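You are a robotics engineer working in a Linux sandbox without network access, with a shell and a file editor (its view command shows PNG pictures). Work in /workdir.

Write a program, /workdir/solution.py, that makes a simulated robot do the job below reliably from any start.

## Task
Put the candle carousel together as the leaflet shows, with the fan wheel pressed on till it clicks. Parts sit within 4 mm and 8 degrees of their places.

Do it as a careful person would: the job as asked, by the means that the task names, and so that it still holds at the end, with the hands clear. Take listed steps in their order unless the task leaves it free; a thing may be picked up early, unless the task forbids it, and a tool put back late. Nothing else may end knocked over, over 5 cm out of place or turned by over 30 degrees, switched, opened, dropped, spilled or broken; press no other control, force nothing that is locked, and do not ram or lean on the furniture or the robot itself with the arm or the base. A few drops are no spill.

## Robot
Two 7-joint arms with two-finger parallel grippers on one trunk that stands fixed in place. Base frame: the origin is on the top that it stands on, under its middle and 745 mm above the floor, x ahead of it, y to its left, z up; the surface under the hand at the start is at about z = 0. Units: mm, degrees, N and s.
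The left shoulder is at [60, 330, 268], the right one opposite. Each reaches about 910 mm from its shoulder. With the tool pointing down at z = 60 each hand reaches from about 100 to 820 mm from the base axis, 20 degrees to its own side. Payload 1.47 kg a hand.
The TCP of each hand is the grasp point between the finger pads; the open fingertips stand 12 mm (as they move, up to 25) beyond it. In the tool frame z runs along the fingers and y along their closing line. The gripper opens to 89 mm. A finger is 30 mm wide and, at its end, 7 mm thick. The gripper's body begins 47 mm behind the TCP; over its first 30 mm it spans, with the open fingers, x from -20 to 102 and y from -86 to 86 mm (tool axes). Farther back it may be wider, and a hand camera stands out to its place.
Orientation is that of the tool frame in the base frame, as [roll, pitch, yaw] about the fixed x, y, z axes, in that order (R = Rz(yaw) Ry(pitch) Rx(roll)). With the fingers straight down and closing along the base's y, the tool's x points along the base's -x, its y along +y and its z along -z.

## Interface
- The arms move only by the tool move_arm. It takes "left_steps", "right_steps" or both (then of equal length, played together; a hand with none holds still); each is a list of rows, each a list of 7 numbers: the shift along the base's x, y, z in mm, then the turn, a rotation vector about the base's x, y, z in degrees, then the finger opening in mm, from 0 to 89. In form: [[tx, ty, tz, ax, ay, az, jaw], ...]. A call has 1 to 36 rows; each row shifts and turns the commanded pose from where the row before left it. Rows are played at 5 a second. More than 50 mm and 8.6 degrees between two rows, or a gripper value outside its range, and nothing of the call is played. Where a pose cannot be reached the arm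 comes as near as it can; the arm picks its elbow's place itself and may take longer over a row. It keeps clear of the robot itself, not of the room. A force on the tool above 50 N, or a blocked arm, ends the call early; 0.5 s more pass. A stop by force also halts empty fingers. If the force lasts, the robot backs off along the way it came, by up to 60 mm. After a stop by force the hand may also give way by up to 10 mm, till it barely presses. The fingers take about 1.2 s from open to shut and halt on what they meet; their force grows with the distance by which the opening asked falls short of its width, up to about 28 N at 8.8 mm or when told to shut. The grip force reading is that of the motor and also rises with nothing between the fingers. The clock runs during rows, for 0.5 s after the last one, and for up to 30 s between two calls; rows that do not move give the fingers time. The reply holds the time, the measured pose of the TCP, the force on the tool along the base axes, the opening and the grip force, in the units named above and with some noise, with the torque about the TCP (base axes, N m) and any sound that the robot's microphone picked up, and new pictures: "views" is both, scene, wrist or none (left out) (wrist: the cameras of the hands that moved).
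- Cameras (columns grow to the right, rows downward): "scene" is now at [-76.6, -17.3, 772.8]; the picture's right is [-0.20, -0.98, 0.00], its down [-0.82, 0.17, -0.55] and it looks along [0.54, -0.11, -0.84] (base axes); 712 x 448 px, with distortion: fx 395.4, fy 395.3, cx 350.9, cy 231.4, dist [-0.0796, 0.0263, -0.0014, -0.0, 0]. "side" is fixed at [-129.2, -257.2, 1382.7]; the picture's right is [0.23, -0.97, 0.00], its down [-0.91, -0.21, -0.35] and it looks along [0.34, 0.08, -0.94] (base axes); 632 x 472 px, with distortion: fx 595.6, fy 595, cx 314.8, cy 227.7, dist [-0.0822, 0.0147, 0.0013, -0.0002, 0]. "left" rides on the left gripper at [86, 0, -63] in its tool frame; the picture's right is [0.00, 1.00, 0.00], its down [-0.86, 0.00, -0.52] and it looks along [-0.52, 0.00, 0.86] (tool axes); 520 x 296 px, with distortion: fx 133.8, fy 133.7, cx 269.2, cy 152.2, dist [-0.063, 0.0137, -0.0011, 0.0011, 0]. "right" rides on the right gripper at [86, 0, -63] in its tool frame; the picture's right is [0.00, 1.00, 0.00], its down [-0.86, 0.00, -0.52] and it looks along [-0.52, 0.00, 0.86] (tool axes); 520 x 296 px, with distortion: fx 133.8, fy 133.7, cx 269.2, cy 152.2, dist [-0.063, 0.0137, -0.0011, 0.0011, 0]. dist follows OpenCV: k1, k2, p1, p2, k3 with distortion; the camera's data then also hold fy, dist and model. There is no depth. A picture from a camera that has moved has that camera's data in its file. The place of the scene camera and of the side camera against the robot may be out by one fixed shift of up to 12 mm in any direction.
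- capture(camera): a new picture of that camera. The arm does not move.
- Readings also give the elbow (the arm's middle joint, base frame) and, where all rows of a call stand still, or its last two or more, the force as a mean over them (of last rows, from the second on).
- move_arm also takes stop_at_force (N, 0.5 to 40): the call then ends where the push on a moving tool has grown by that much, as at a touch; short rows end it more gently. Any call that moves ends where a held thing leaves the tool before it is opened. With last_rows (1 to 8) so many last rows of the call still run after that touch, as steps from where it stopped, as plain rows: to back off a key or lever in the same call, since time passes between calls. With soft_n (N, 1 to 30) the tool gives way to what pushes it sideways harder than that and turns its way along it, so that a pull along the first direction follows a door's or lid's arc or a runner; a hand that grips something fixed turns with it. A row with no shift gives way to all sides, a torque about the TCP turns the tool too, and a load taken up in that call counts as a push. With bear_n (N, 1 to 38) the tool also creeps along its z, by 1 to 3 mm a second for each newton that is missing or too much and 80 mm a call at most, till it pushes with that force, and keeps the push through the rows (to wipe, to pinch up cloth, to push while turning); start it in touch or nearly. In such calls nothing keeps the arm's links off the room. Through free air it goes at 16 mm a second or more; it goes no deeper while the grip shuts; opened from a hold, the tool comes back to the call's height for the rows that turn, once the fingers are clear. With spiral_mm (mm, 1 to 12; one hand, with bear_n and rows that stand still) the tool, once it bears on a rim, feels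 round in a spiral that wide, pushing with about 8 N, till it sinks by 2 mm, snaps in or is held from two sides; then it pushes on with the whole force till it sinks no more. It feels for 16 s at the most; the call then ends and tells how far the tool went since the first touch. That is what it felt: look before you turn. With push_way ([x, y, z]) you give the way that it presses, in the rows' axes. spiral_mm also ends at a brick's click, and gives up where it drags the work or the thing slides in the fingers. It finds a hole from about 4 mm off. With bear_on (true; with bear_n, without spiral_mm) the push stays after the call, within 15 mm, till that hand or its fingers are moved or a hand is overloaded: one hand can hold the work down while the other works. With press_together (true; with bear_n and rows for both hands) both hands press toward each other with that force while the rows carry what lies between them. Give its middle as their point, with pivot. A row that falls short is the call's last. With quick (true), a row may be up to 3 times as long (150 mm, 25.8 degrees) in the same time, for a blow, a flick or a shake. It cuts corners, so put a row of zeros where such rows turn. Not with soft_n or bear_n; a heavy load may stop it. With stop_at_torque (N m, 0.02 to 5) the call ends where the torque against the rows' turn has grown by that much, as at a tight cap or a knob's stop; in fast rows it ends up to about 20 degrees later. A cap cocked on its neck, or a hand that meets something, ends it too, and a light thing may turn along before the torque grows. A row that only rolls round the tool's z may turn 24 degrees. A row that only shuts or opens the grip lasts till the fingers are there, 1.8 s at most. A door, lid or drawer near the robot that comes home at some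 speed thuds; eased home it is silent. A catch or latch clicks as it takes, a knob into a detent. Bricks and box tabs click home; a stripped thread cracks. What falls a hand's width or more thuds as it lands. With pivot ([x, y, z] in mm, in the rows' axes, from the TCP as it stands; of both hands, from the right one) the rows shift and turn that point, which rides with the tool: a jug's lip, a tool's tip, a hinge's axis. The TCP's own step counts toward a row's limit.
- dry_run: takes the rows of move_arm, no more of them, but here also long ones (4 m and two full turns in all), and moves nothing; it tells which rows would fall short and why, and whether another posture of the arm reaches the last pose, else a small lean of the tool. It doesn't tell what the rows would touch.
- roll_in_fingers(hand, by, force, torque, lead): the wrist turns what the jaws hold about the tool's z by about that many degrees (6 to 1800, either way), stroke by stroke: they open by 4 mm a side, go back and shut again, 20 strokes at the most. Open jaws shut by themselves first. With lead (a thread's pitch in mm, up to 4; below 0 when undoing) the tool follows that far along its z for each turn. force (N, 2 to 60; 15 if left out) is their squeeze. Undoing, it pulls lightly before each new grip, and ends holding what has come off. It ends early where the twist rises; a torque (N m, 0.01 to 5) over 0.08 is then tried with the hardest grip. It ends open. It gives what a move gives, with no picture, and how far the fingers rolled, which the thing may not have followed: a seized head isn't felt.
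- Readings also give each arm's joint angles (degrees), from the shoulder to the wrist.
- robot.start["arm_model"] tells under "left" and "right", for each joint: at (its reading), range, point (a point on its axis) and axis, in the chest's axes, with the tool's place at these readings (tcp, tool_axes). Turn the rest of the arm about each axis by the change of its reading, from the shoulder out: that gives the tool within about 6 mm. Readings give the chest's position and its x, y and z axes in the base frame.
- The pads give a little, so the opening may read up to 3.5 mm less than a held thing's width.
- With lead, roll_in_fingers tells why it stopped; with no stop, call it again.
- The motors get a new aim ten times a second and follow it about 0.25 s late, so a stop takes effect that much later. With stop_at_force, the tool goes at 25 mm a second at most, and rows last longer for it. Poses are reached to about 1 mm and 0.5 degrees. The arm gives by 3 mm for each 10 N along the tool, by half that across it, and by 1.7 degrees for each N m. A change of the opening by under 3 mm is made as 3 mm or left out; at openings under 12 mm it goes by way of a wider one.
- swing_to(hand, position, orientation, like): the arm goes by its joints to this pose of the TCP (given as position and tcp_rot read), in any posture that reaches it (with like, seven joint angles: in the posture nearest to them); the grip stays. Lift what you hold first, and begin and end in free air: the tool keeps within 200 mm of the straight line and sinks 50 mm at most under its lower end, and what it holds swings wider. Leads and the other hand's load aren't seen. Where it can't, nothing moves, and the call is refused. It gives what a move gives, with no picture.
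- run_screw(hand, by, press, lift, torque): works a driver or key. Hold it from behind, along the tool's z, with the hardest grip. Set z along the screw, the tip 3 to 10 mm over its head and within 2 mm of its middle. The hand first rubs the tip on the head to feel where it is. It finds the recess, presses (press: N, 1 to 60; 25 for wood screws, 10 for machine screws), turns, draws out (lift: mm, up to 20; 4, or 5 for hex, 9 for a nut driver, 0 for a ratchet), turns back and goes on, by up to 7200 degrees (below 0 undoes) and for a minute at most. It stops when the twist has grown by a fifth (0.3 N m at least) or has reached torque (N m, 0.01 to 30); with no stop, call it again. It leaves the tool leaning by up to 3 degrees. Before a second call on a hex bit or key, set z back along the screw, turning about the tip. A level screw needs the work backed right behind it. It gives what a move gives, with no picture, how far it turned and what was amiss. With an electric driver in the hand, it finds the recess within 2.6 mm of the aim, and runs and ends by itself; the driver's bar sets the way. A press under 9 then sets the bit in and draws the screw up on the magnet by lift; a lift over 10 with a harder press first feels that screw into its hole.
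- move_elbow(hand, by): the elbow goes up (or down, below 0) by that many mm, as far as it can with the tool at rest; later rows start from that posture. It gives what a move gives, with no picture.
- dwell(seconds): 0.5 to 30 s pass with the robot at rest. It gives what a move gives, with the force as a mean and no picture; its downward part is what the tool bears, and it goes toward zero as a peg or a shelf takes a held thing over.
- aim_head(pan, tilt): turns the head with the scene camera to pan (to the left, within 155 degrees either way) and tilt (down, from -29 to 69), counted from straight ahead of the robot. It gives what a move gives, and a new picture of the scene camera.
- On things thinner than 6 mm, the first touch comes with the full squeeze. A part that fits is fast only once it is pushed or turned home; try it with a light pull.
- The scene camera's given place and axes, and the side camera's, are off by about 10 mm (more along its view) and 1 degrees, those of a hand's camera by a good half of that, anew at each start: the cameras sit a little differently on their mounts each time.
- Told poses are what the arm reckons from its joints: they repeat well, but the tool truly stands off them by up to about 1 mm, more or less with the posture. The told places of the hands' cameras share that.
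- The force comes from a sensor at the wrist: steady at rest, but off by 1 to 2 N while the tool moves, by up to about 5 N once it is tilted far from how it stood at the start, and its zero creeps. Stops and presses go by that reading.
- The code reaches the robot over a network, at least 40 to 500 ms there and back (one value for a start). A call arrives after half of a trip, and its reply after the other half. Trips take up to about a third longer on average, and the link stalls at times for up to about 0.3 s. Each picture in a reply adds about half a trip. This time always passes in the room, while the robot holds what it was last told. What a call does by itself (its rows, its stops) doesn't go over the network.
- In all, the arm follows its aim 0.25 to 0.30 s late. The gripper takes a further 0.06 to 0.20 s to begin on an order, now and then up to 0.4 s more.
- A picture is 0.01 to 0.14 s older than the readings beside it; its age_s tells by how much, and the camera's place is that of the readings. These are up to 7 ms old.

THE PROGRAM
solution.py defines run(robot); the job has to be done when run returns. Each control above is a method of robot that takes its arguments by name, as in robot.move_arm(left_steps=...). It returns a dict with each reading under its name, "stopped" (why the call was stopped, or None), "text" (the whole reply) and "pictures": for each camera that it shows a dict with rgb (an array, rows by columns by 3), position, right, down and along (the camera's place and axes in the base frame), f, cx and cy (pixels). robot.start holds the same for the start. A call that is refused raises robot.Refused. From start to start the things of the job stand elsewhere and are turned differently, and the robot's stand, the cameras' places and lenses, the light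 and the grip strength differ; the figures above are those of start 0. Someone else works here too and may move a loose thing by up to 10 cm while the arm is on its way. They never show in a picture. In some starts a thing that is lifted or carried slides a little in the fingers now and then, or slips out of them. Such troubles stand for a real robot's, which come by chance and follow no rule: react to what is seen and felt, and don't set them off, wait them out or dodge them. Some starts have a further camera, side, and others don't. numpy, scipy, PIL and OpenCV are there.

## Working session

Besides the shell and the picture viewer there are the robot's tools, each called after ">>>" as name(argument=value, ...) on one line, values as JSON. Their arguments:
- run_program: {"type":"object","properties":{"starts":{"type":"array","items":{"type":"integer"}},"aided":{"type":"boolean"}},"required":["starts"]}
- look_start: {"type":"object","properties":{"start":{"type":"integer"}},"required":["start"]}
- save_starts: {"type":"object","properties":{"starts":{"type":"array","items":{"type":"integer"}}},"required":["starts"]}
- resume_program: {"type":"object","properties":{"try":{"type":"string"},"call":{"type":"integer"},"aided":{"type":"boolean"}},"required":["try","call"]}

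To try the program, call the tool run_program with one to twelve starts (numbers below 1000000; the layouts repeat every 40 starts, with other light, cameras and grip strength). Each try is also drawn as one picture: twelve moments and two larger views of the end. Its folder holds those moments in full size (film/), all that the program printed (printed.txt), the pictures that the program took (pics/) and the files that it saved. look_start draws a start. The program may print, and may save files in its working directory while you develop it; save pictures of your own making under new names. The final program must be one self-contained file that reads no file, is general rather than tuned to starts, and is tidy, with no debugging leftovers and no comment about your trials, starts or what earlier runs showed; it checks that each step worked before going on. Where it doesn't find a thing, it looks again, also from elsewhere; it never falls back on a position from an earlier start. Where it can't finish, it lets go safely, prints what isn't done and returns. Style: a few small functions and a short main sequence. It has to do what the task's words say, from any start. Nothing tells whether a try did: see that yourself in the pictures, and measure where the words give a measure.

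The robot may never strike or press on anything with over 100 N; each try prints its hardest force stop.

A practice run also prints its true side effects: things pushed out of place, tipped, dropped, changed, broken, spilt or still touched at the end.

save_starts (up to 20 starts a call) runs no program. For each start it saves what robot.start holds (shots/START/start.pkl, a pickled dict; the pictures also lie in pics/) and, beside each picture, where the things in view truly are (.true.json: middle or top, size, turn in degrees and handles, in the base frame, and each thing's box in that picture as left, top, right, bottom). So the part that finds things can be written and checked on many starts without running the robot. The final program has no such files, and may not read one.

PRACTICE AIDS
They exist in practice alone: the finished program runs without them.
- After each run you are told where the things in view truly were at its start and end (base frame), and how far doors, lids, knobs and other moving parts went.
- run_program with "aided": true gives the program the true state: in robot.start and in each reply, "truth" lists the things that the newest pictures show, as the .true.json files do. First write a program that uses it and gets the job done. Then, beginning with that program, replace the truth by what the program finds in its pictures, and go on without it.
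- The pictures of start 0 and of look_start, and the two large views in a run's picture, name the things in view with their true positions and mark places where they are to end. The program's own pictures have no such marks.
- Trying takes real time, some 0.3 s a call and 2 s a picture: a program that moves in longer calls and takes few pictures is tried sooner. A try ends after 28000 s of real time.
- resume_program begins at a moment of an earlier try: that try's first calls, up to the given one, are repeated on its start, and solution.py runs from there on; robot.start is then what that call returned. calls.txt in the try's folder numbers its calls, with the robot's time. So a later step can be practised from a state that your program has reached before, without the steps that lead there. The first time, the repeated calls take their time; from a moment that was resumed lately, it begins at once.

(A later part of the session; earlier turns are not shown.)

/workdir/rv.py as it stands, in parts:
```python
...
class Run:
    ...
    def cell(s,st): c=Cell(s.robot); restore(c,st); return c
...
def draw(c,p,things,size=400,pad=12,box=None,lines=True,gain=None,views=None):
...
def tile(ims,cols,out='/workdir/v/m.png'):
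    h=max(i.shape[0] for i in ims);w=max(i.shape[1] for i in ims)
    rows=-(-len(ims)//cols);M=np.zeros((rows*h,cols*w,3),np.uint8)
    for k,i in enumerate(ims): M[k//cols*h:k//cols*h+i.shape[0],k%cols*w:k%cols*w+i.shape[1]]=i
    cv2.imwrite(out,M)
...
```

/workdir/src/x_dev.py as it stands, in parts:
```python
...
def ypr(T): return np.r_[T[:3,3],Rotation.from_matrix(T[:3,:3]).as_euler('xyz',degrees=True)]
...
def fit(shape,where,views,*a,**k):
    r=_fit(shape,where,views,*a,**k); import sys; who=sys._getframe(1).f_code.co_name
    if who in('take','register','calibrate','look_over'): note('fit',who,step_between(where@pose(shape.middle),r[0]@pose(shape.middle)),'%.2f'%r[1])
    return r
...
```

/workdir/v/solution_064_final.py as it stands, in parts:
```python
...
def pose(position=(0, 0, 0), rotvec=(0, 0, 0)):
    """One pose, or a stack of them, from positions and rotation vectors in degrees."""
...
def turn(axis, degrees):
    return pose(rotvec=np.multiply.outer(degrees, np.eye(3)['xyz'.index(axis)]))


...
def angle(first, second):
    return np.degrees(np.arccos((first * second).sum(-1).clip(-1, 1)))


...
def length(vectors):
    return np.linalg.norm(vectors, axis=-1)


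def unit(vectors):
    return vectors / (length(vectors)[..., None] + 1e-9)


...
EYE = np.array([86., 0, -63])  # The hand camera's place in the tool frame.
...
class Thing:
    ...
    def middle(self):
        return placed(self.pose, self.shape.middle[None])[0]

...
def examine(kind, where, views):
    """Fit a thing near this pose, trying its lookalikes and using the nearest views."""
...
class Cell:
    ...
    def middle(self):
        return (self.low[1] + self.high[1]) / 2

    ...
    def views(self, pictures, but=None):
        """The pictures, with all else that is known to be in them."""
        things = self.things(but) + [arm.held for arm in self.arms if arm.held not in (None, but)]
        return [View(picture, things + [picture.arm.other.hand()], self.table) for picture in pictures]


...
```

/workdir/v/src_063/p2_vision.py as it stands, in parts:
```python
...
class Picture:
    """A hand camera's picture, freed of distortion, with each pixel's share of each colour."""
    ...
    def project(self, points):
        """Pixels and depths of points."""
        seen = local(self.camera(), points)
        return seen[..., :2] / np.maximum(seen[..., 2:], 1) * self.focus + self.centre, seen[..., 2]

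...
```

>>> run_program(starts=[357])

```text
start 357: the program ran to its end; ended at 1533 s after 829 calls; force stops 0; side effects: none; picture: runs/067_start357/film.png
truly, at the start (base frame, mm): carousel base middle [314.0, -67.0, 9.0], turned -90.0 degrees; red turntable middle [326.0, 400.0, 80.0], turned 10.0 degrees; wooden fir middle [553.0, 254.0, 31.0], turned 160.0 degrees; wooden snowman middle [206.0, 121.0, 28.0], turned -172.0 degrees; wooden bell middle [487.0, 357.0, 25.0], turned -20.0 degrees; turned post middle [500.0, 225.0, 71.0], turned -90.0 degrees; red candle middle [368.0, 105.0, 41.0], turned -90.0 degrees; turned post middle [470.0, 280.0, 71.0], turned -90.0 degrees; red candle middle [368.0, 165.0, 41.0], turned -90.0 degrees; turned post middle [435.0, 225.0, 71.0], turned -90.0 degrees; red candle middle [368.0, 225.0, 41.0], turned -90.0 degrees; green crown piece middle [347.0, -253.0, 31.0], turned -30.0 degrees; fan vane middle [257.0, -502.0, 9.0], turned 152.0 degrees; fan vane middle [344.0, -402.0, 29.0], turned 90.0 degrees; fan vane middle [388.0, -402.0, 29.0], turned 90.0 degrees; fan vane middle [191.0, -398.0, 9.0], turned 138.0 degrees
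truly, at the end (base frame, mm): carousel base middle [314.0, -67.0, 9.0], turned -90.0 degrees; red turntable middle [315.0, -67.0, 84.0], turned -91.0 degrees; wooden fir middle [330.0, -94.0, 56.0], turned 106.0 degrees; wooden snowman middle [331.0, -40.0, 53.0], turned -176.0 degrees; wooden bell middle [284.0, -67.0, 49.0], turned 171.0 degrees; turned post middle [282.0, -122.0, 68.0], turned -146.0 degrees; red candle middle [355.0, -139.0, 41.0], turned -67.0 degrees; turned post middle [283.0, -11.0, 68.0], turned -43.0 degrees; red candle middle [356.0, 5.0, 41.0], turned -97.0 degrees; turned post middle [378.0, -68.0, 68.0], turned -152.0 degrees; red candle middle [231.0, -67.0, 41.0], turned 143.0 degrees; green crown piece middle [307.0, -55.0, 123.0], turned 30.0 degrees; fan vane middle [314.0, 1.0, 181.0], turned 91.0 degrees; fan vane middle [256.0, -102.0, 181.0], turned -149.0 degrees; fan vane middle [315.0, -135.0, 181.0], turned -90.0 degrees; fan vane middle [255.0, -33.0, 181.0], turned 150.0 degrees
The carousel is complete.
calls 829 pics 166 real 864 cpu 135 built 19
```

```bash
cd /workdir; export OMP_NUM_THREADS=1; cat runs/066_start357/pics/999_left.json; ls runs/066_start357/pics | sort -n | tail -8; sed -n 1,75p src/p2_vision.py; grep -n "^def \|^class " src/p2_vision.py src/p0_geometry.py
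```

```text
{"position": [249.0, 109.4, 314.2], "right": [-0.8439, 0.5366, -0.0007], "down": [0.4583, 0.7216, 0.5189], "along": [0.279, 0.4376, -0.8548], "f": 133.8, "cx": 269.2, "cy": 152.2, "fy": 133.7, "dist": [-0.063, 0.0137, -0.0011, 0.0011, 0], "model": "radial", "age_s": 0.12}2649_right.json
2649_right.png
2651_right.json
2651_right.png
2656_left.json
2656_left.png
2660_left.json
2660_left.png


# ---------------------------------------------------------------- pictures

def colour_features(rgb):
    red, green, blue = np.moveaxis(np.log(np.maximum(rgb, 0) + 6), -1, 0)
    return np.stack([green - red - (blue - red) / 3, blue - red, red], -1)


def colour_shares(rgb, table_colour):
    """How much each pixel looks like each colour. Small dim spots are holes, and pale spots amid gold are glints."""
    features = colour_features(rgb) - table_colour
    likely = np.array([(1 + (((features - middle) / spread) ** 2).sum(-1) / 6) ** -4.5 / np.prod(spread)
                       for middle, spread in np.array(list(COLOURS.values()), np.float32)])
    shares = likely / likely.sum(0)
    light = rgb.sum(-1).clip(0) + 10
    around = cv2.morphologyEx(light, cv2.MORPH_CLOSE, cv2.getStructuringElement(cv2.MORPH_ELLIPSE, (17, 17)))
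    shares[0] = np.maximum(shares[0], np.clip(2.4 - 3 * light / around, 0, 1))
    glints = np.minimum(2 * cv2.blur(shares[GOLD], (5, 5)), shares[WHITE] + shares[WOOD])
    shares[GOLD] = np.maximum(shares[GOLD], glints * (cv2.blur(shares[WOOD], (15, 15)) < .3))
    return shares


def pick(image, pixels, outside):
    """The image's values at these pixels."""
    x, y = np.moveaxis(np.round(pixels).astype(int), -1, 0)
    inside = (x >= 0) & (y >= 0) & (x < image.shape[1]) & (y < image.shape[0])
    return np.where(inside, image[y * inside, x * inside], outside)


class Picture:
    """A hand camera's picture, freed of distortion, with each pixel's share of each colour."""

    def __init__(self, data, arm):
        self.arm, self.tool, self.width = arm, arm.tool, arm.width
        self.told = np.eye(4)
        self.told[:3] = np.c_[data['right'], data['down'], data['along'], placed(arm.tool, EYE[None])[0]]
        self.focus = np.array([data['f'], data.get('fy', data['f'])])
        self.centre = np.array([data['cx'], data['cy']])
        self.size = data['rgb'].shape[1::-1]
        lens = np.r_[np.c_[np.diag(self.focus), self.centre], [[0, 0, 1]]]
        maps = cv2.initUndistortRectifyMap(lens, np.array(data.get('dist', np.zeros(5))), None, lens, self.size, cv2.CV_32FC1)
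        self.rgb = cv2.remap(np.ascontiguousarray(data['rgb'], np.uint8), *maps, cv2.INTER_CUBIC, borderMode=cv2.BORDER_REPLICATE)
        if arm.table_colour is None:
            arm.table_colour = self.table_colour()
        shares = (255 * colour_shares(cv2.GaussianBlur(np.float32(self.rgb), (0, 0), .5), arm.table_colour)).astype(np.uint8)
        self.shares = np.array([*shares, *(cv2.dilate(share, np.ones((3, 3))) for share in shares)])

    def table_colour(self):
        """The greenest of the large areas before the robot is the table."""
        pixels, _ = self.project(np.mgrid[100:420:4, -300:300:4, 0:1].reshape(3, -1).T)
        x, y = pixels[pick(self.hand_depths(), pixels, 0) > 1e3].round().astype(int).T
        features = colour_features(cv2.blur(np.float32(self.rgb), (3, 3))[y, x])
        features = features[abs(features[:, 0] - np.percentile(features[:, 0], 80)) < .04]
        return np.percentile(features, [50, 70, 50], axis=0).diagonal().astype(np.float32)

    def camera(self):
        return self.told @ self.arm.mount_error

    def project(self, points):
        """Pixels and depths of points."""
        seen = local(self.camera(), points)
        return seen[..., :2] / np.maximum(seen[..., 2:], 1) * self.focus + self.centre, seen[..., 2]

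    def hand_depths(self):
        depths = np.full(self.size[::-1], 1e4, np.float32)
        for pixels, depth in zip(*self.project(placed(self.tool, hand_corners(self.width).reshape(-1, 8, 3)))):
            if depth.min() > 5:
                cv2.fillConvexPoly(depths, cv2.convexHull(pixels.round().astype(np.int32)), 20)
        return cv2.erode(depths, np.ones((3, 3)))

    def edges(self, pixels, normals, colours, reach):
        """How far out along each normal the likeliest edge of that colour lies, and how clear it is."""
        band = 2 + int(reach / 1.5)
        offsets = np.arange(-2 * reach - band - 1, 2 * reach + band + 1.5) / 2
src/p2_vision.py:5:def colour_features(rgb):
src/p2_vision.py:10:def colour_shares(rgb, table_colour):
src/p2_vision.py:24:def pick(image, pixels, outside):
src/p2_vision.py:31:class Picture:
src/p2_vision.py:90:class View:
src/p2_vision.py:152:def support(views, points, colours):
src/p2_vision.py:170:def fit(shape, where, views, reaches=(4, 3, 3, 2, 2, 1.5), slack=FREE, axes=np.eye(3), calibrate=False, near=None):
src/p2_vision.py:211:def contrast(views, poses, probes):
src/p2_vision.py:218:def guesses(kind, views, low, high, count):
src/p2_vision.py:236:def rivals(poses, merit):
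src/p2_vision.py:241:def search(kind, views, low, high):
src/p2_vision.py:259:def doubt(kind, views, poses):
src/p2_vision.py:267:def best_fit(kind, starts, views, reaches, slack):
src/p2_vision.py:276:def examine(kind, where, views):
src/p2_vision.py:285:def overlap(thing, other):
src/p2_vision.py:290:def find(kinds, pictures, known, table, low, high):
src/p2_vision.py:305:def find_table(pictures):
src/p0_geometry.py:23:class Trouble(Exception):
src/p0_geometry.py:27:class NoWay(Trouble):
src/p0_geometry.py:31:def attempt(action, *arguments, tries=1):
src/p0_geometry.py:44:def pose(position=(0, 0, 0), rotvec=(0, 0, 0)):
src/p0_geometry.py:55:def turn(axis, degrees):
src/p0_geometry.py:59:def ring(radius, height, angles):
src/p0_geometry.py:63:def shifted(poses, offset):
src/p0_geometry.py:69:def raised(poses, height):
src/p0_geometry.py:73:def backed(tools, distance):
src/p0_geometry.py:77:def nudged(poses, step):
src/p0_geometry.py:84:def step_between(start, end):
src/p0_geometry.py:91:def apart(first, second):
src/p0_geometry.py:95:def likeness(poses, other, distance):
src/p0_geometry.py:100:def angle(first, second):
src/p0_geometry.py:104:def bearing(vectors):
src/p0_geometry.py:108:def placed(poses, points):
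src/p0_geometry.py:113:def local(poses, points):
src/p0_geometry.py:118:def length(vectors):
src/p0_geometry.py:122:def unit(vectors):
src/p0_geometry.py:126:def inverse(poses):
src/p0_geometry.py:130:def pointing_down(yaw, tilt=0):
```

```bash
cd /workdir; export OMP_NUM_THREADS=1; sed -n 88,315p src/p2_vision.py; cat > a67.py <<'E'
from rv import *
import json,glob
from PIL import Image
R=Run('067_start357')
st=[r for r in R.states if r[1]=='mount']
def scene():
    r=[r for r in st if sum(t[0]=='vane' for t in r[4]['built'])==5][0]
    return R.cell(r[4])
def load(c,f):
    d=json.load(open(f[:-4]+'.json')); d={k:np.array(v) if isinstance(v,list) else v for k,v in d.items()}; d['rgb']=np.array(Image.open(f).convert('RGB'))
    a=c.arms['right' in f.split('/')[-1]]
    C=np.c_[d['right'],d['down'],d['along']]; E=np.c_[[0,1,0],unit(np.array([-.857,0,-.515])),unit(np.array([-.515,0,.857]))]
    T=np.eye(4); T[:3,:3]=C@E.T; T[:3,3]=d['position']-T[:3,:3]@EYE; a.tool=T; a.width=40
    p=Picture(d,a); p.n=int(f.split('/')[-1].split('_')[0]); return p
files=sorted(glob.glob('runs/066_start357/pics/*t.png'),key=lambda f:int(f.split('/')[-1].split('_')[0]))
if __name__=='__main__':
    c=scene()
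    for t in c.fixed+c.built+c.loose: print(t.kind,ypr(t.pose),round(t.sure,2))
    print(c.low,c.high)
    V=np.array([535,88,12.])
    good=[]
    for f in files:
        d=json.load(open(f[:-4]+'.json')); v=V-d['position']
        if int(f.split('/')[-1].split('_')[0])>700 and length(v)<260 and angle(v,np.array(d['along']))<25: good.append(f)
    print(len(good),[f.split('/')[-1] for f in good])
    ims=[]
    for f in good[:12]:
        p=load(c,f); q=p.project(V[None])[0][0]; ims.append(draw(c,p,[],380,box=[q-55,q+55],lines=False))
    tile(ims,4)
E
python3 a67.py
```

```text
class View:
    """A picture with the depth and colour that the known things give each pixel."""

    def __init__(self, picture, things, table=None):
        self.picture = picture
        nearest = np.full(picture.size[::-1], 8e4, np.float32)
        for thing in things:
            pixels, depth = picture.project(thing.points())
            shown = (depth > 20) & ((pixels > 0) & (pixels < np.array(picture.size) - 1)).all(1)
            codes = np.float32(8 * depth.round() + thing.shape.skin_colours)
            halves = (.8 * thing.shape.spacing * picture.focus[0] / depth + .6).astype(int).clip(1, 8)
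            for half in np.unique(halves[shown]):
                layer, these = np.full_like(nearest, 8e4), shown & (halves == half)
                np.minimum.at(layer, tuple(pixels[these].round().astype(int).T[::-1]), codes[these])
                nearest = np.minimum(nearest, cv2.erode(layer, np.ones((2 * half + 1,) * 2)))
        self.depths = np.minimum(nearest // 8 + 5, picture.hand_depths())
        expected = np.where(nearest < 8e4, nearest % 8, TABLE).astype(int)
        plain = (expected != WHITE) & ((nearest < 8e4) | self.sees(table))
        self.usual = np.where(plain, np.take_along_axis(picture.shares, expected[None], 0)[0].clip(64), np.uint8(255))

    def sees(self, table):
        """Which pixels look at the table."""
        mask = np.full(self.depths.shape, table is None, np.uint8)
        if table is not None:
            pixels, depth = self.picture.project(np.linspace(table, np.roll(table, 1, 0), 60).reshape(-1, 3))
            cv2.fillConvexPoly(mask, cv2.convexHull(pixels[depth > 5].round().astype(np.int32)), 1)
        return mask > 0

    def outline(self, shape, where):
        """Visible points on the shape's colour borders: place, pixel, outward normal and colour."""
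        picture = self.picture
        corners = placed(where, shape.corners)
        pixels, depth = picture.project(corners)
        low, high = (limit.reduceat(np.c_[pixels, depth], shape.ends[:-1]) for limit in (np.minimum, np.maximum))
        shown = np.flatnonzero((low[:, 2] > 15) & (low[:, :2] < picture.size).all(1) & (high[:, :2] > 0).all(1))
        if not len(shown):
            return None
        origin = np.maximum(low[shown, :2].min(0) - 3, 0)
        extent = np.minimum(high[shown, :2].max(0) + 3, picture.size) - origin
        canvas = np.full((3 * extent[::-1] + 2).astype(int), -1, np.int8)
        eye = local(where, picture.camera()[None, :3, 3])[0, 2]
        sides = []
        for piece in shown[np.argsort(-abs(shape.heights[shown] - eye), kind='stable')]:
            drawn = (48 * (pixels[shape.ends[piece]:shape.ends[piece + 1]] - origin)).astype(np.int32)
            hull = cv2.convexHull(drawn, returnPoints=False)[:, 0]
            cv2.fillConvexPoly(canvas, drawn[hull], int(shape.colours[piece]), shift=4)
            hull = hull + shape.ends[piece]
            sides.append(np.c_[hull, np.append(hull[1:], hull[0]), 0 * hull + shape.colours[piece]])
        first, second, colours = np.concatenate(sides).T
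        spans = pixels[second] - pixels[first]
        reached = np.append(0, np.cumsum(length(spans)))
        along = np.interp(np.arange(0, reached[-1] - .1, max(1., reached[-1] / 1500)), reached, np.arange(len(reached)))
        side, part = along.astype(int), along[:, None] % 1
        points = corners[first[side]] * (1 - part) + corners[second[side]] * part
        normals, colours = unit(spans[side, ::-1] * [1, -1]), colours[side]
        pixels, depth = picture.project(points)
        inner, outer = (pick(canvas, 3 * (pixels + way * normals - origin), -2) for way in (-.6, .9))
        keep = (inner == colours) & (outer != colours) & (outer != -2) & (pick(self.depths, pixels, 0) > depth)
        keep &= ((pixels > 3) & (pixels < np.array(picture.size) - 4)).all(1)
        return (points[keep], pixels[keep], normals[keep], colours[keep]) if keep.sum() > 5 else None


def support(views, points, colours):
    """How much better the views agree with things of these colours at these points than with none."""
    logs = np.log(np.arange(25, 281), dtype=np.float32)
    total, weight = 0, 3e-6
    for view in views:
        pixels, depth = view.picture.project(points)
        x, y = (pixels[..., k].round().astype(int).clip(0, view.picture.size[k] - 1) for k in (0, 1))
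        seen = (abs(pixels[..., 0] - x) + abs(pixels[..., 1] - y) <= 1) & (depth > 40) & (depth < view.depths[y, x])
        share, usual = view.picture.shares[colours, y, x], view.usual[y, x]
        trust = seen * (1 - np.minimum(share, usual) / 300) / (depth ** 2 + 1)
        total = total + trust * (logs[share] - logs[usual])
        weight = weight + trust
    return total / weight


FREE, UPRIGHT = np.array([30, 30, 30, 30, 30, 30.]), np.array([30, 30, .01, .01, .01, 30])


def fit(shape, where, views, reaches=(4, 3, 3, 2, 2, 1.5), slack=FREE, axes=np.eye(3), calibrate=False, near=None):
    """Fit a shape's outline to the edges in the views. Returns the pose and how well it fits.

    slack tells how far each shift along the axes, and each turn about them, may stray.
    With calibrate the camera's mount is fitted too. With near, the edges next to that point count most.
    """
    start = where = where @ pose(shape.middle)
    score, arm, frame = 0, views[0].picture.arm, block_diag(axes, axes, np.eye(6))
    for reach in reaches:
        normal = frame * (reach / np.r_[slack, 6, 6, 6, .7, .7, .7]) ** 2 @ frame.T
        pull = normal @ np.r_[step_between(where, start), step_between(arm.mount_error, np.eye(4))]
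        merits = []
        for view in views:
            outline = view.outline(shape, where @ pose(-shape.middle))
            if outline is None:
                continue
            points, pixels, normals, colours = outline
            offset, clear = view.picture.edges(pixels, normals, colours, reach)
            camera = view.picture.camera()
            seen = local(camera, points)
            slope = np.c_[normals, -(normals * seen[:, :2]).sum(1) / seen[:, 2]] * view.picture.focus[0] / seen[:, 2:]
            push = slope @ camera[:3, :3].T
            jacobian = np.c_[push, np.radians(np.cross(points - where[:3, 3], push)),
                             -calibrate * np.c_[slope, np.radians(np.cross(seen, slope))]]
            weight = clear ** 2 / (1 + (offset / (.4 * reach)) ** 2)
            if near is not None:
                spread = 200 + length(points - near) ** 2
                weight *= (spread.min() / spread) ** 2
            normal += jacobian.T @ (jacobian * weight[:, None])
            pull += jacobian.T @ (weight * offset)
            merits.append(clear * np.exp(-offset ** 2 / 1.5))
        if not merits:
            return start @ pose(-shape.middle), 0.
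        step = np.linalg.solve(normal, pull)
        where = nudged(where, step[:6])
        if calibrate:
            arm.mount_error = arm.mount_error @ pose(step[6:9], step[9:])
        score = np.concatenate(merits).sum() / (sum(map(len, merits)) + 10)
    return where @ pose(-shape.middle), score


def contrast(views, poses, probes):
    """How well a shape at these poses is filled with its colours, with little of them around it and no part under the table."""
    points, colours = placed(poses[:, None], probes[0]), probes[1]
    on, off = np.moveaxis(support(views, points, colours + [[NEARBY], [0]]), 1, 0)
    return (on - .7 * off.clip(-.6) - .7).mean(1) + (points[:, 0, :, 2].min(1) + 3).clip(None, 0) / 10


def guesses(kind, views, low, high, count):
    """Random poses of a thing, standing, lying or anyhow, that put a point of it where its colour is seen."""
    shape = SHAPES[kind]
    main = np.bincount(shape.skin_colours).argmax()
    places = CHANCE.uniform(low, high, (min(int(np.prod(np.subtract(high, low)) / 200), 300000), 3))
    places[:, 2] = low[2] + (places[:, 2] - low[2]) * CHANCE.choice([.15, 1], len(places))
    odds = support(views, places, main + NEARBY) - .2
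    best = np.argsort(-odds)[:max(50, (odds > .1).sum())]
    _, cells, crowds = np.unique(places[best] // 25, axis=0, return_inverse=True, return_counts=True)
    odds = odds[best].clip(.01) ** 2 / (crowds[cells] + 5)
    places = places[CHANCE.choice(best, count, p=odds / odds.sum())]
    yaw, roll, spin = CHANCE.uniform(-180, 180, (3, count))
    roll = np.choose(np.arange(count) % 4, [0, 90 * np.sign(roll), roll, 0])
    poses = turn('z', yaw / 30) if kind in FURNITURE else turn('z', yaw) @ turn('x', roll) @ turn('z', spin * (kind != 'vane'))
    anchors = CHANCE.choice(shape.skin[shape.skin_colours == main], count)
    return shifted(poses, (places - placed(poses, anchors[:, None])[:, 0]) * [1, 1, kind not in FURNITURE])


def rivals(poses, merit):
    """How many better poses there are next to each."""
    return ((cdist(poses[:, :3, 3], poses[:, :3, 3]) < 20) & (merit > merit[:, None])).sum(1)


def search(kind, views, low, high):
    """The likeliest distinct poses of a thing inside a box, best first, found by trial and error."""
    shape, fixed = SHAPES[kind], kind in FURNITURE
    probes = shape.probes(300, (15, 15, 0)) if fixed else shape.probes(60, 8)
    poses = guesses(kind, views, low, high, 100 if fixed else 600)
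    merit = contrast(views, poses, probes)
    for size in np.geomspace(.3, .05, 48):
        best = np.argsort(.03 * rivals(poses @ pose(shape.middle), merit) - merit)[:max(50, int(.93 * len(merit)))]
        poses, merit = poses[best], merit[best]
        steps = CHANCE.normal(0, size, (len(poses), 6)) * (CHANCE.random((len(poses), 6)) < .5)
        steps *= np.repeat([.6 * shape.radius, 40], 3) * ([1, 1, 0, 0, 0, .3] if fixed else 1)
        tried = nudged(poses @ pose(shape.middle), steps) @ pose(-shape.middle)
        gain = contrast(views, tried, probes) - merit
        poses[gain > 0], merit = tried[gain > 0], merit + gain.clip(0)
    order = np.argsort(-merit)
    return poses[order[rivals(poses[order] @ pose(shape.middle), merit[order]) == 0]]


def doubt(kind, views, poses):
    """What speaks against a part being this way up: a post would stand on its head, or the views lack a vane's peg."""
    if kind != 'vane':
        return .2 * (kind == 'post') * (poses[:, 2, 2] < -.9)
    peg = SHAPES[kind].skin[SHAPES[kind].skin[:, 2] < 5]
    return -.12 * support(views, placed(poses, peg), WOOD).mean(1).clip(None, 0)


def best_fit(kind, starts, views, reaches, slack):
    """The best of the fits from these poses: the thing, with how sure it is."""
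    shape, fixed = SHAPES[kind], kind in FURNITURE
    poses, scores = map(np.array, zip(*(fit(shape, start, views[:12 if fixed else 4], reaches, slack) for start in starts)))
    sure = scores + contrast(views, poses, shape.probes(300, (15, 15, 0) if fixed else 8)) / 2
    sure += .06 * (poses[:, 2, 2] > .98) - doubt(kind, views, poses)
    return Thing(kind, poses[sure.argmax()], sure.max())


def examine(kind, where, views):
    """Fit a thing near this pose, trying its lookalikes and using the nearest views."""
    middle = SHAPES[kind].middle
    views = sorted(views, key=lambda view: length(local(view.picture.camera(), placed(where, middle[None]))[0] * [2, 2, 1]))
    starts = where @ pose(middle) @ LOOKALIKES.get(kind, turn('x', [0, 180])) @ pose(-middle)
    reaches, slack = ((14, 9, 6, 4, 3, 2, 1.5), UPRIGHT) if kind in FURNITURE else ((4, 3, 3, 2, 2, 1.5), FREE)
    return best_fit(kind, starts, views, reaches, slack)


def overlap(thing, other):
    """The share of a thing's surface that lies where the other thing is."""
    return (cKDTree(other.points()).query(thing.points(), distance_upper_bound=4)[0] < 4).mean()


def find(kinds, pictures, known, table, low, high):
    """As many of the listed things as the pictures show in a box, the surest first."""
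    found, kinds = [], list(kinds)
    for needed in (.65, .45, .25):
        views = [View(picture, known + found, table) for picture in pictures if kinds]
        offers = [examine(kind, where, views) for kind in dict.fromkeys(kinds)
                  for where in search(kind, views, low, high)[:kinds.count(kind) + 2]]
        for thing in sorted(offers, key=lambda offer: -offer.sure):
            parts = [other for other in known + found if other.kind in KIT]
            if thing.sure > needed and thing.kind in kinds and all(overlap(thing, other) < .3 for other in parts):
                found.append(thing)
                kinds.remove(thing.kind)
    return found


def find_table(pictures):
    """The corners of the table top."""
    grid = np.moveaxis(np.mgrid[-100:1000:5, -900:900:5, 0:1][..., 0], 0, -1)
    votes = 0
    for picture in pictures:
        pixels, depth = picture.project(grid)
        votes = votes + (pick(picture.shares[TABLE], pixels, 0) > 170) * (depth > 50)
    mask = cv2.morphologyEx(np.uint8(votes > 1), cv2.MORPH_OPEN, np.ones((5, 5)))
    _, labels, sizes, _ = cv2.connectedComponentsWithStats(mask)
    top = grid[mask * (sizes[labels, 4] > 1000) > 0]
    return np.c_[cv2.boxPoints(cv2.minAreaRect(np.float32(top[:, :2]))), np.zeros(4)]
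robot [0. 0. 0. 0. 0. 0.] 1.0
rack [ 409.5 -451.4   -0.     0.    -0.     0.1] 0.43
tray [399.4 189.4  -0.   -0.    0.    0. ] 0.61
leaflet [543.4 -60.5  -0.   -0.   -0.    0.1] 0.43
stand [543.4 -60.5  -0.   -0.   -0.    0.1] 1.0
base [314.1 -67.   -0.    0.    0.   -0.3] 0.65
turntable [314.1 -67.    4.5   0.    0.   59.1] 1.0
fir [328.9 -93.7  25.   -0.    0.  -60.9] 1.0
snowman [329.7 -40.9  25.    0.    0.   59.1] 1.0
bell [283.6 -66.5  25.   -0.   -0.  179.1] 1.0
post [378.1 -67.4   4.5   0.    0.   -0.3] 1.0
post [ 281.8 -122.3    4.5   -0.    -0.  -120.3] 1.0
post [282.4 -11.4   4.5   0.   -0.  119.7] 1.0
crown [314.1 -67.  128.    0.    0.   -0.3] 1.0
candle [ 355.2 -139.1    4.    -0.     0.   -60.3] 1.0
candle [355.9   4.6   4.    0.    0.   59.7] 1.0
candle [231.1 -66.6   4.   -0.   -0.  179.7] 1.0
wheel [314.1 -67.  178.    0.    0.   30.3] 1.0
vane [ 296.8  -77.1  168.    -0.    -0.  -149.7] 1.0
vane [314.2 -87.  168.   -0.    0.  -89.7] 1.0
vane [296.7 -57.1 168.    0.   -0.  150.3] 1.0
vane [331.3 -56.9 168.    0.    0.   30.3] 1.0
vane [314.  -47.  168.    0.   -0.   90.3] 1.0
finial [495.6  26.6   1.1  -0.3   0.1 -89.3] 0.95
vane [ 544.  -516.1    8.6  -87.1   -5.6  144.2] 0.79
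[-900.  -694.4   -6. ] [ 739.9  568.7 2000. ]
121 ['875_left.png', '923_left.png', '927_left.png', '931_left.png', '934_left.png', '978_left.png', '982_left.png', '1030_left.png', '1034_left.png', '1040_left.png', '1044_left.png', '1048_left.png', '1052_left.png', '1057_left.png', '1062_left.png', '1114_left.png', '1155_left.png', '1159_left.png', '1199_left.png', '1203_left.png', '1214_left.png', '1218_left.png', '1225_left.png', '1260_left.png', '1265_left.png', '1269_left.png', '1273_left.png', '1277_left.png', '1281_left.png', '1285_left.png', '1289_left.png', '1293_left.png', '1328_left.png', '1332_left.png', '1376_left.png', '1457_left.png', '1462_left.png', '1476_left.png', '1480_left.png', '1500_left.png', '1583_left.png', '1587_left.png', '1602_left.png', '1606_left.png', '1648_left.png', '1651_left.png', '1653_left.png', '1657_left.png', '1661_left.png', '1665_left.png', '1668_left.png', '1682_left.png', '1736_left.png', '1740_left.png', '1743_left.png', '1747_left.png', '1751_left.png', '1755_left.png', '1758_left.png', '1762_left.png', '1800_left.png', '1804_left.png', '1809_left.png', '1817_left.png', '1820_left.png', '1824_left.png', '1829_left.png', '1861_left.png', '1865_left.png', '1883_left.png', '1886_left.png', '1890_left.png', '1923_left.png', '1960_left.png', '1964_left.png', '1966_left.png', '1971_left.png', '2013_left.png', '2018_left.png', '2022_left.png', '2025_left.png', '2040_left.png', '2073_left.png', '2077_left.png', '2081_left.png', '2085_left.png', '2126_left.png', '2130_left.png', '2173_left.png', '2192_left.png', '2196_left.png', '2201_left.png', '2206_left.png', '2244_left.png', '2248_left.png', '2298_left.png', '2302_left.png', '2356_left.png', '2360_left.png', '2364_left.png', '2367_left.png', '2370_left.png', '2424_left.png', '2429_left.png',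 '2476_left.png', '2479_left.png', '2524_left.png', '2529_left.png', '2543_left.png', '2547_left.png', '2551_left.png', '2555_left.png', '2568_left.png', '2601_left.png', '2605_left.png', '2609_left.png', '2613_left.png', '2617_left.png', '2621_left.png', '2656_left.png', '2660_left.png']
```

View /workdir/v/m.png

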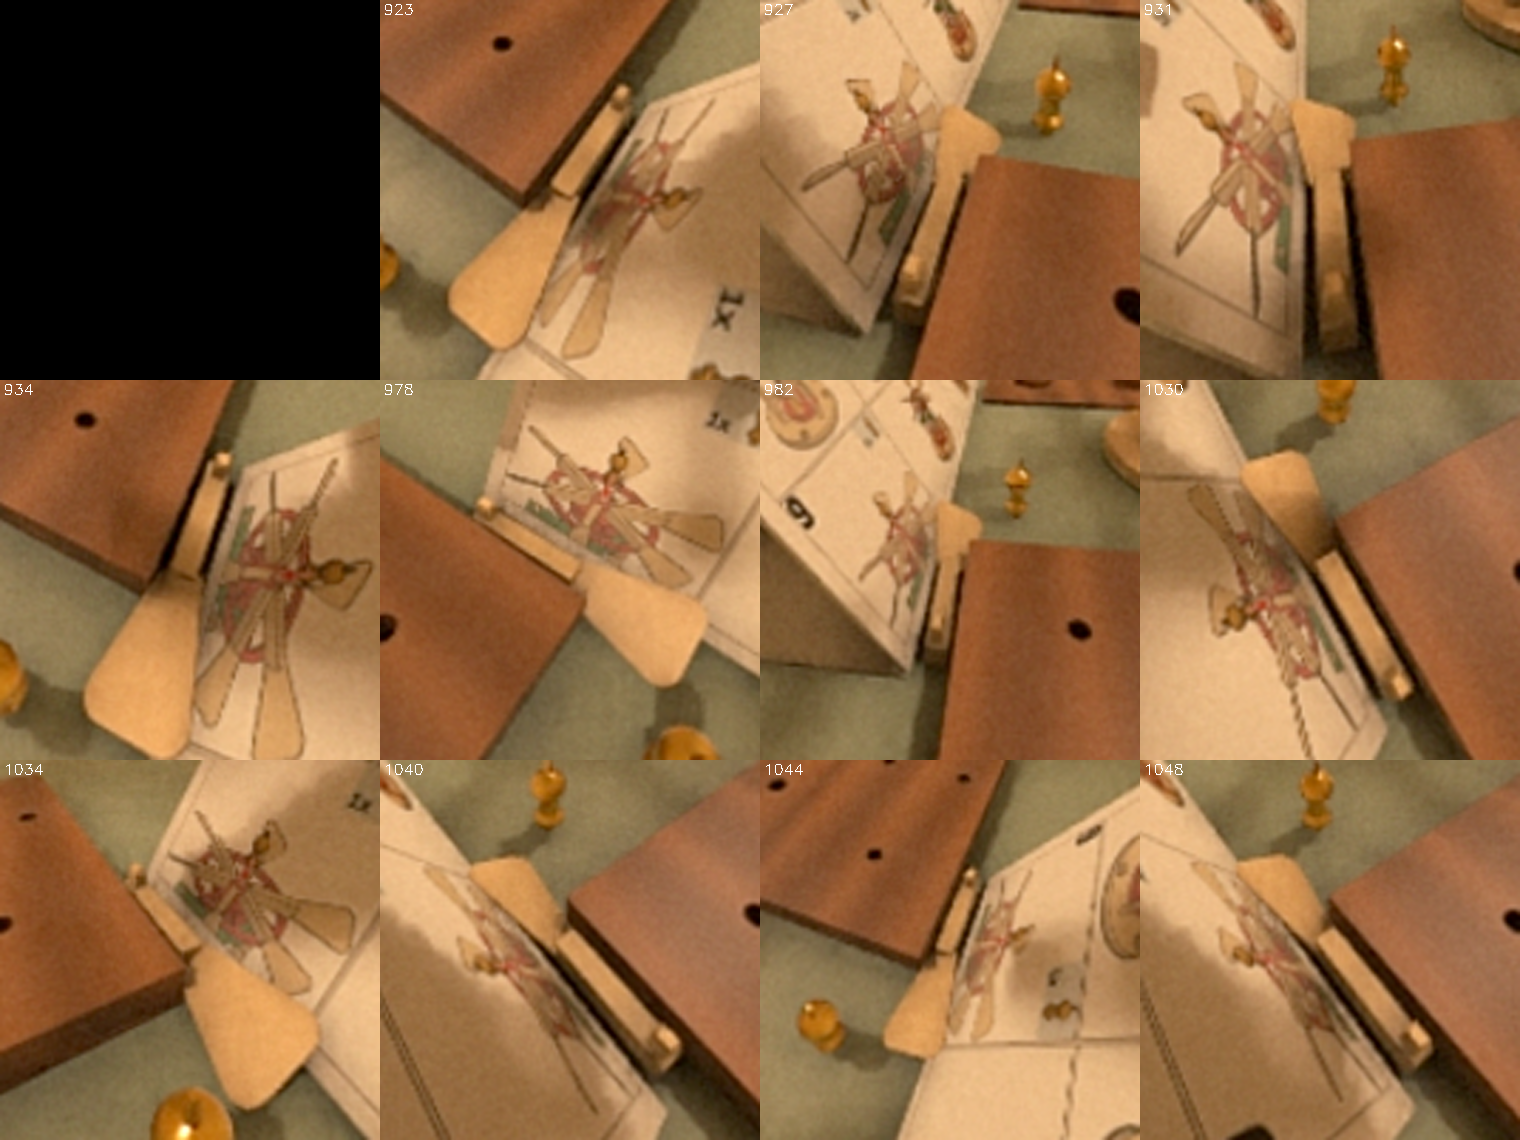

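```bash
cd /workdir; export OMP_NUM_THREADS=1; cat > a67b.py <<'E'
from a67 import *
c=scene(); c.loose=[t for t in c.loose if t.kind!='vane']
W=pose((535,136,22))@turn('z',-90)@turn('x',180)
def P(ns): return [load(c,f'runs/066_start357/pics/{n}_left.png') for n in ns]
if __name__=='__main__':
    ims=[]
    for ns in ((923,927),(931,934),(978,982),(1030,1034),(1040,1044),(1048,1052),(1057,1062),(1155,1159),(1199,1203),(1214,1218)):
        ps=P(ns); v=c.views(ps); t=examine('vane',W,v); print(ns,ypr(t.pose),t.middle(),round(t.sure,2), fit(t.shape,W,v)[1])
        if len(ims)<8: ims+=[draw(c,p,[t],380) for p in ps]
    tile(ims,4)
E
python3 a67b.py
```

```text
(923, 927) [ 533.5  133.5   24.2 -179.8   -1.6  -89.5] [534.   85.1  12.5] 0.4 0.5248657792085986
(931, 934) [ 533.7  133.7   23.7 -178.1   -1.8  -89.8] [534.3  85.3  12.2] 0.45 0.561608632071313
(978, 982) [ 531.1  133.7   23.4 -169.1   -2.2  -90.4] [533.3  85.2  12.5] 0.17 0.40147243152937756
(1030, 1034) [ 533.3  133.6   24.6 -178.6   -1.4  -89.8] [533.8  85.3  12.7] 0.37 0.48045470621868047
(1040, 1044) [ 533.2  134.4   23.5 -179.4   -2.2  -89.2] [534.   85.9  12.3] 0.43 0.49959530734233604
(1048, 1052) [535.8 134.3  21.8 178.4  -3.2 -90.8] [534.8  85.7  11.5] 0.29 0.3891355661524292
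(1057, 1062) [533.9 133.8  23.8 177.7  -1.7 -89.4] [533.8  85.5  12.2] 0.25 0.4604423426780476
(1155, 1159) [536.5 133.6  -2.    2.    1.8 -91.3] [534.9  85.3   9.6] 0.41 0.46294507304353316
(1199, 1203) [ 533.   138.9   24.  -178.2   -3.6  -89.1] [534.2  90.2  13.9] 0.28 0.46617330184586186
(1214, 1218) [ 533.4  133.6   24.7 -178.    -1.   -90. ] [533.8  85.4  12.5] 0.45 0.528548914747871
```

View /workdir/v/m.png

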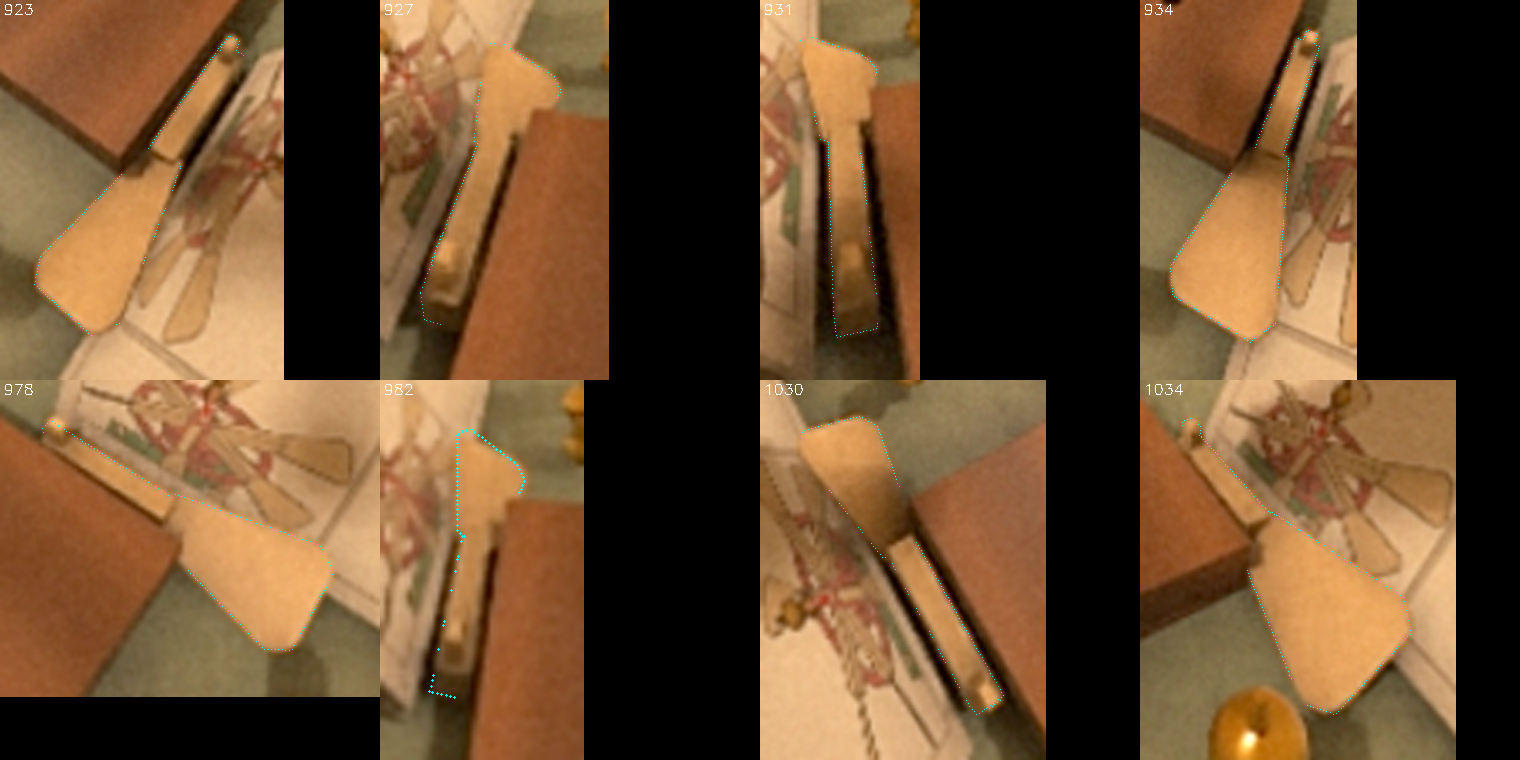

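```bash
cd /workdir; export OMP_NUM_THREADS=1; ls runs/066_start352/pics | grep png | sort -n | tail -60 | tr '\n' ' '; ls -d runs/*start32 runs/*start72 runs/*start232 runs/*start272 runs/*start312 2>/dev/null; cat ends.py
```

```text
851_left.png 855_left.png 860_left.png 880_right.png 884_right.png 889_right.png 906_right.png 911_right.png 916_right.png 921_right.png 926_left.png 928_left.png 930_left.png 932_left.png 935_left.png 938_left.png 943_right.png 945_right.png 947_right.png 949_right.png 952_right.png 954_right.png 956_right.png 960_right.png 962_right.png 964_right.png 967_right.png 971_right.png 979_left.png 994_right.png 998_right.png 1013_right.png 1017_right.png 1025_left.png 1045_right.png 1050_right.png 1059_left.png 1061_left.png 1063_left.png 1065_left.png 1067_left.png 1069_left.png 1074_right.png 1076_right.png 1078_right.png 1080_right.png 1083_right.png 1085_right.png 1089_right.png 1093_right.png 1102_left.png 1117_right.png 1118_left.png 1128_right.png 1133_right.png 1141_right.png 1143_right.png 1145_right.png 1147_right.png 1149_right.png runs/030_start72
runs/043_start232
runs/055_start272
runs/061_start312
# montage of the last wrist pictures of runs: python3 ends.py GLOB
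import glob,sys,json,cv2,numpy as np,os,re
ims=[]
for d in sorted(sum([glob.glob('runs/'+g) for g in sys.argv[1:]],[])):
    fs=sorted(glob.glob(d+'/pics/*.png'),key=lambda f:int(os.path.basename(f).split('_')[0]))[-2:]
    for f in fs:
        im=cv2.imread(f).astype(float); h,w=im.shape[:2]
        im=im[0:230,w//2-100:w//2+115]; im=(255*(im/np.percentile(im,99.5)).clip(0,1)**.8).astype(np.uint8)[::-1,::-1]
        im=cv2.resize(im,None,fx=1.2,fy=1.2,interpolation=cv2.INTER_CUBIC); cv2.putText(im,d.split('start')[1],(3,16),0,.6,(255,255,255),2); ims.append(im)
cols=6; h,w=ims[0].shape[:2]; M=np.zeros((-(-len(ims)//cols)*h,cols*w,3),np.uint8)
for k,i in enumerate(ims): M[k//cols*h:k//cols*h+h,k%cols*w:k%cols*w+w]=i
cv2.imwrite('v/m.png',M)
```

```bash
cd /workdir; export OMP_NUM_THREADS=1; cat > a67c.py <<'E'
import cv2,numpy as np,glob,json
ns=[994,998,1013,1017,1025,1045,1050,1059,1061,1069,1074,1076,1085,1089,1093,1102,1117,1118]
ims=[]
for n in [906,911,916,921,926,928,935,938,943,952,954,956,967,971,979]+ns[:15]:
    f=glob.glob(f'runs/066_start352/pics/{n}_*.png')[0]; im=cv2.imread(f).astype(float); h,w=im.shape[:2]
    im=im[20:260,w//2-115:w//2+130]; im=(255*(im/np.percentile(im,99.5)).clip(0,1)**.8).astype(np.uint8)[::-1,::-1].copy()
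    cv2.putText(im,f.split('/')[-1][:-4],(3,16),0,.6,(255,255,255),2); ims.append(im)
cols=6; h,w=ims[0].shape[:2]; M=np.zeros((-(-len(ims)//cols)*h,cols*w,3),np.uint8)
for k,i in enumerate(ims): M[k//cols*h:k//cols*h+h,k%cols*w:k%cols*w+w]=i
cv2.imwrite('v/m.png',M)
E
python3 a67c.py; grep -E "finial|!!" runs/055_start272/trace.txt | cut -c1-200 | tail -30
```

```text
 827 1153     !! hand_over the other hand cannot take the finial
 827 1153   !! mount the other hand cannot take the finial
 827 1153 mount finial
 827 1153   locate finial
 827 1153     look_closer finial[ 110.6 -103.3    8.2  -76.2  -79.9  -79.2] s0.66
 841 1163       levelled finial[ 109.6 -102.7    7.3  -69.1  -83.3  -85.7] s0.88 -> finial[ 109.6 -102.7    7.3  -69.1  -83.3  -85.7] s0.88
 841 1163       recognise finial [ 110.6 -103.3    8.2  -76.2  -79.9  -79.2] -> finial[ 109.6 -102.7    7.3  -69.1  -83.3  -85.7] s0.88
 841 1163      -> finial[ 109.6 -102.7    7.3  -69.1  -83.3  -85.7] s0.88
 841 1163    -> finial[ 109.6 -102.7    7.3  -69.1  -83.3  -85.7] s0.88
 841 1163   is_seated finial[ 109.6 -102.7    7.3  -69.1  -83.3  -85.7] s0.88 -> False
 841 1163   pick_up finial[ 109.6 -102.7    7.3  -69.1  -83.3  -85.7] s0.88 finial
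 841 1180     plan_pick finial[ 109.6 -102.7    7.3  -69.1  -83.3  -85.7] s0.88 finial -> cost 6.9 w16 tip[ 1.7 -0.  -0.2] z[ 0.9 -0.  -0.3] lean 18 R
 841 1180     take R finial[ 109.6 -102.7    7.3  -69.1  -83.3  -85.7] s0.88 cost 6.9 w16 tip[ 1.7 -0.  -0.2] z[ 0.9 -0.  -0.3] lean 18
 851 1192     load finial 0.10 [-0.1 -0.1  0.1]
 851 1192   hover R finial
 851 1192   hand_over R finial
 855 1205     take L finial[471.9 178.2 182.8  -9.   39.6  95.1] s0.88 cost 2.9 w17 tip[-11.2  -0.   30.3] z[-0.3 -0.  -0.9] lean 60
 870 1218   hover L finial
 874 1222   insert L finial [345.4 -60.3 169.    0.    0.  -60.2]
 878 1228   confirm L finial finial[345.5 -60.8 168.7  -0.1  -0.2 -60.2] s0.88
 879 1229     levelled finial[ 351.9  -72.3  220.8 -175.8   14.8  -57.5] s0.32 -> finial[ 351.9  -72.3  220.8 -175.8   14.8  -57.5] s0.32
 879 1229     recognise finial [345.5 -60.8 168.7  -0.1  -0.2 -60.2] -> finial[ 351.9  -72.3  220.8 -175.8   14.8  -57.5] s0.32
 879 1229 mount finial
 879 1229   locate finial
 879 1229     look_closer finial[345.5 -60.8 168.7  -0.1  -0.2 -60.2] s0.88
 887 1233       levelled finial[345.1 -60.7 169.3  -0.7   0.2 -60.5] s0.28 -> finial[345.4 -60.6 169.3  -0.    0.  -63.9] s0.29
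 887 1233       recognise finial [345.5 -60.8 168.7  -0.1  -0.2 -60.2] -> finial[345.4 -60.5 169.    0.    0.   29.7] s0.30
 887 1233      -> finial[345.4 -60.5 169.    0.    0.   29.7] s0.30
 887 1233    -> finial[345.4 -60.5 169.    0.    0.   29.7] s0.30
 887 1233   is_seated finial[345.4 -60.5 169.    0.    0.   29.7] s0.30 -> True
```

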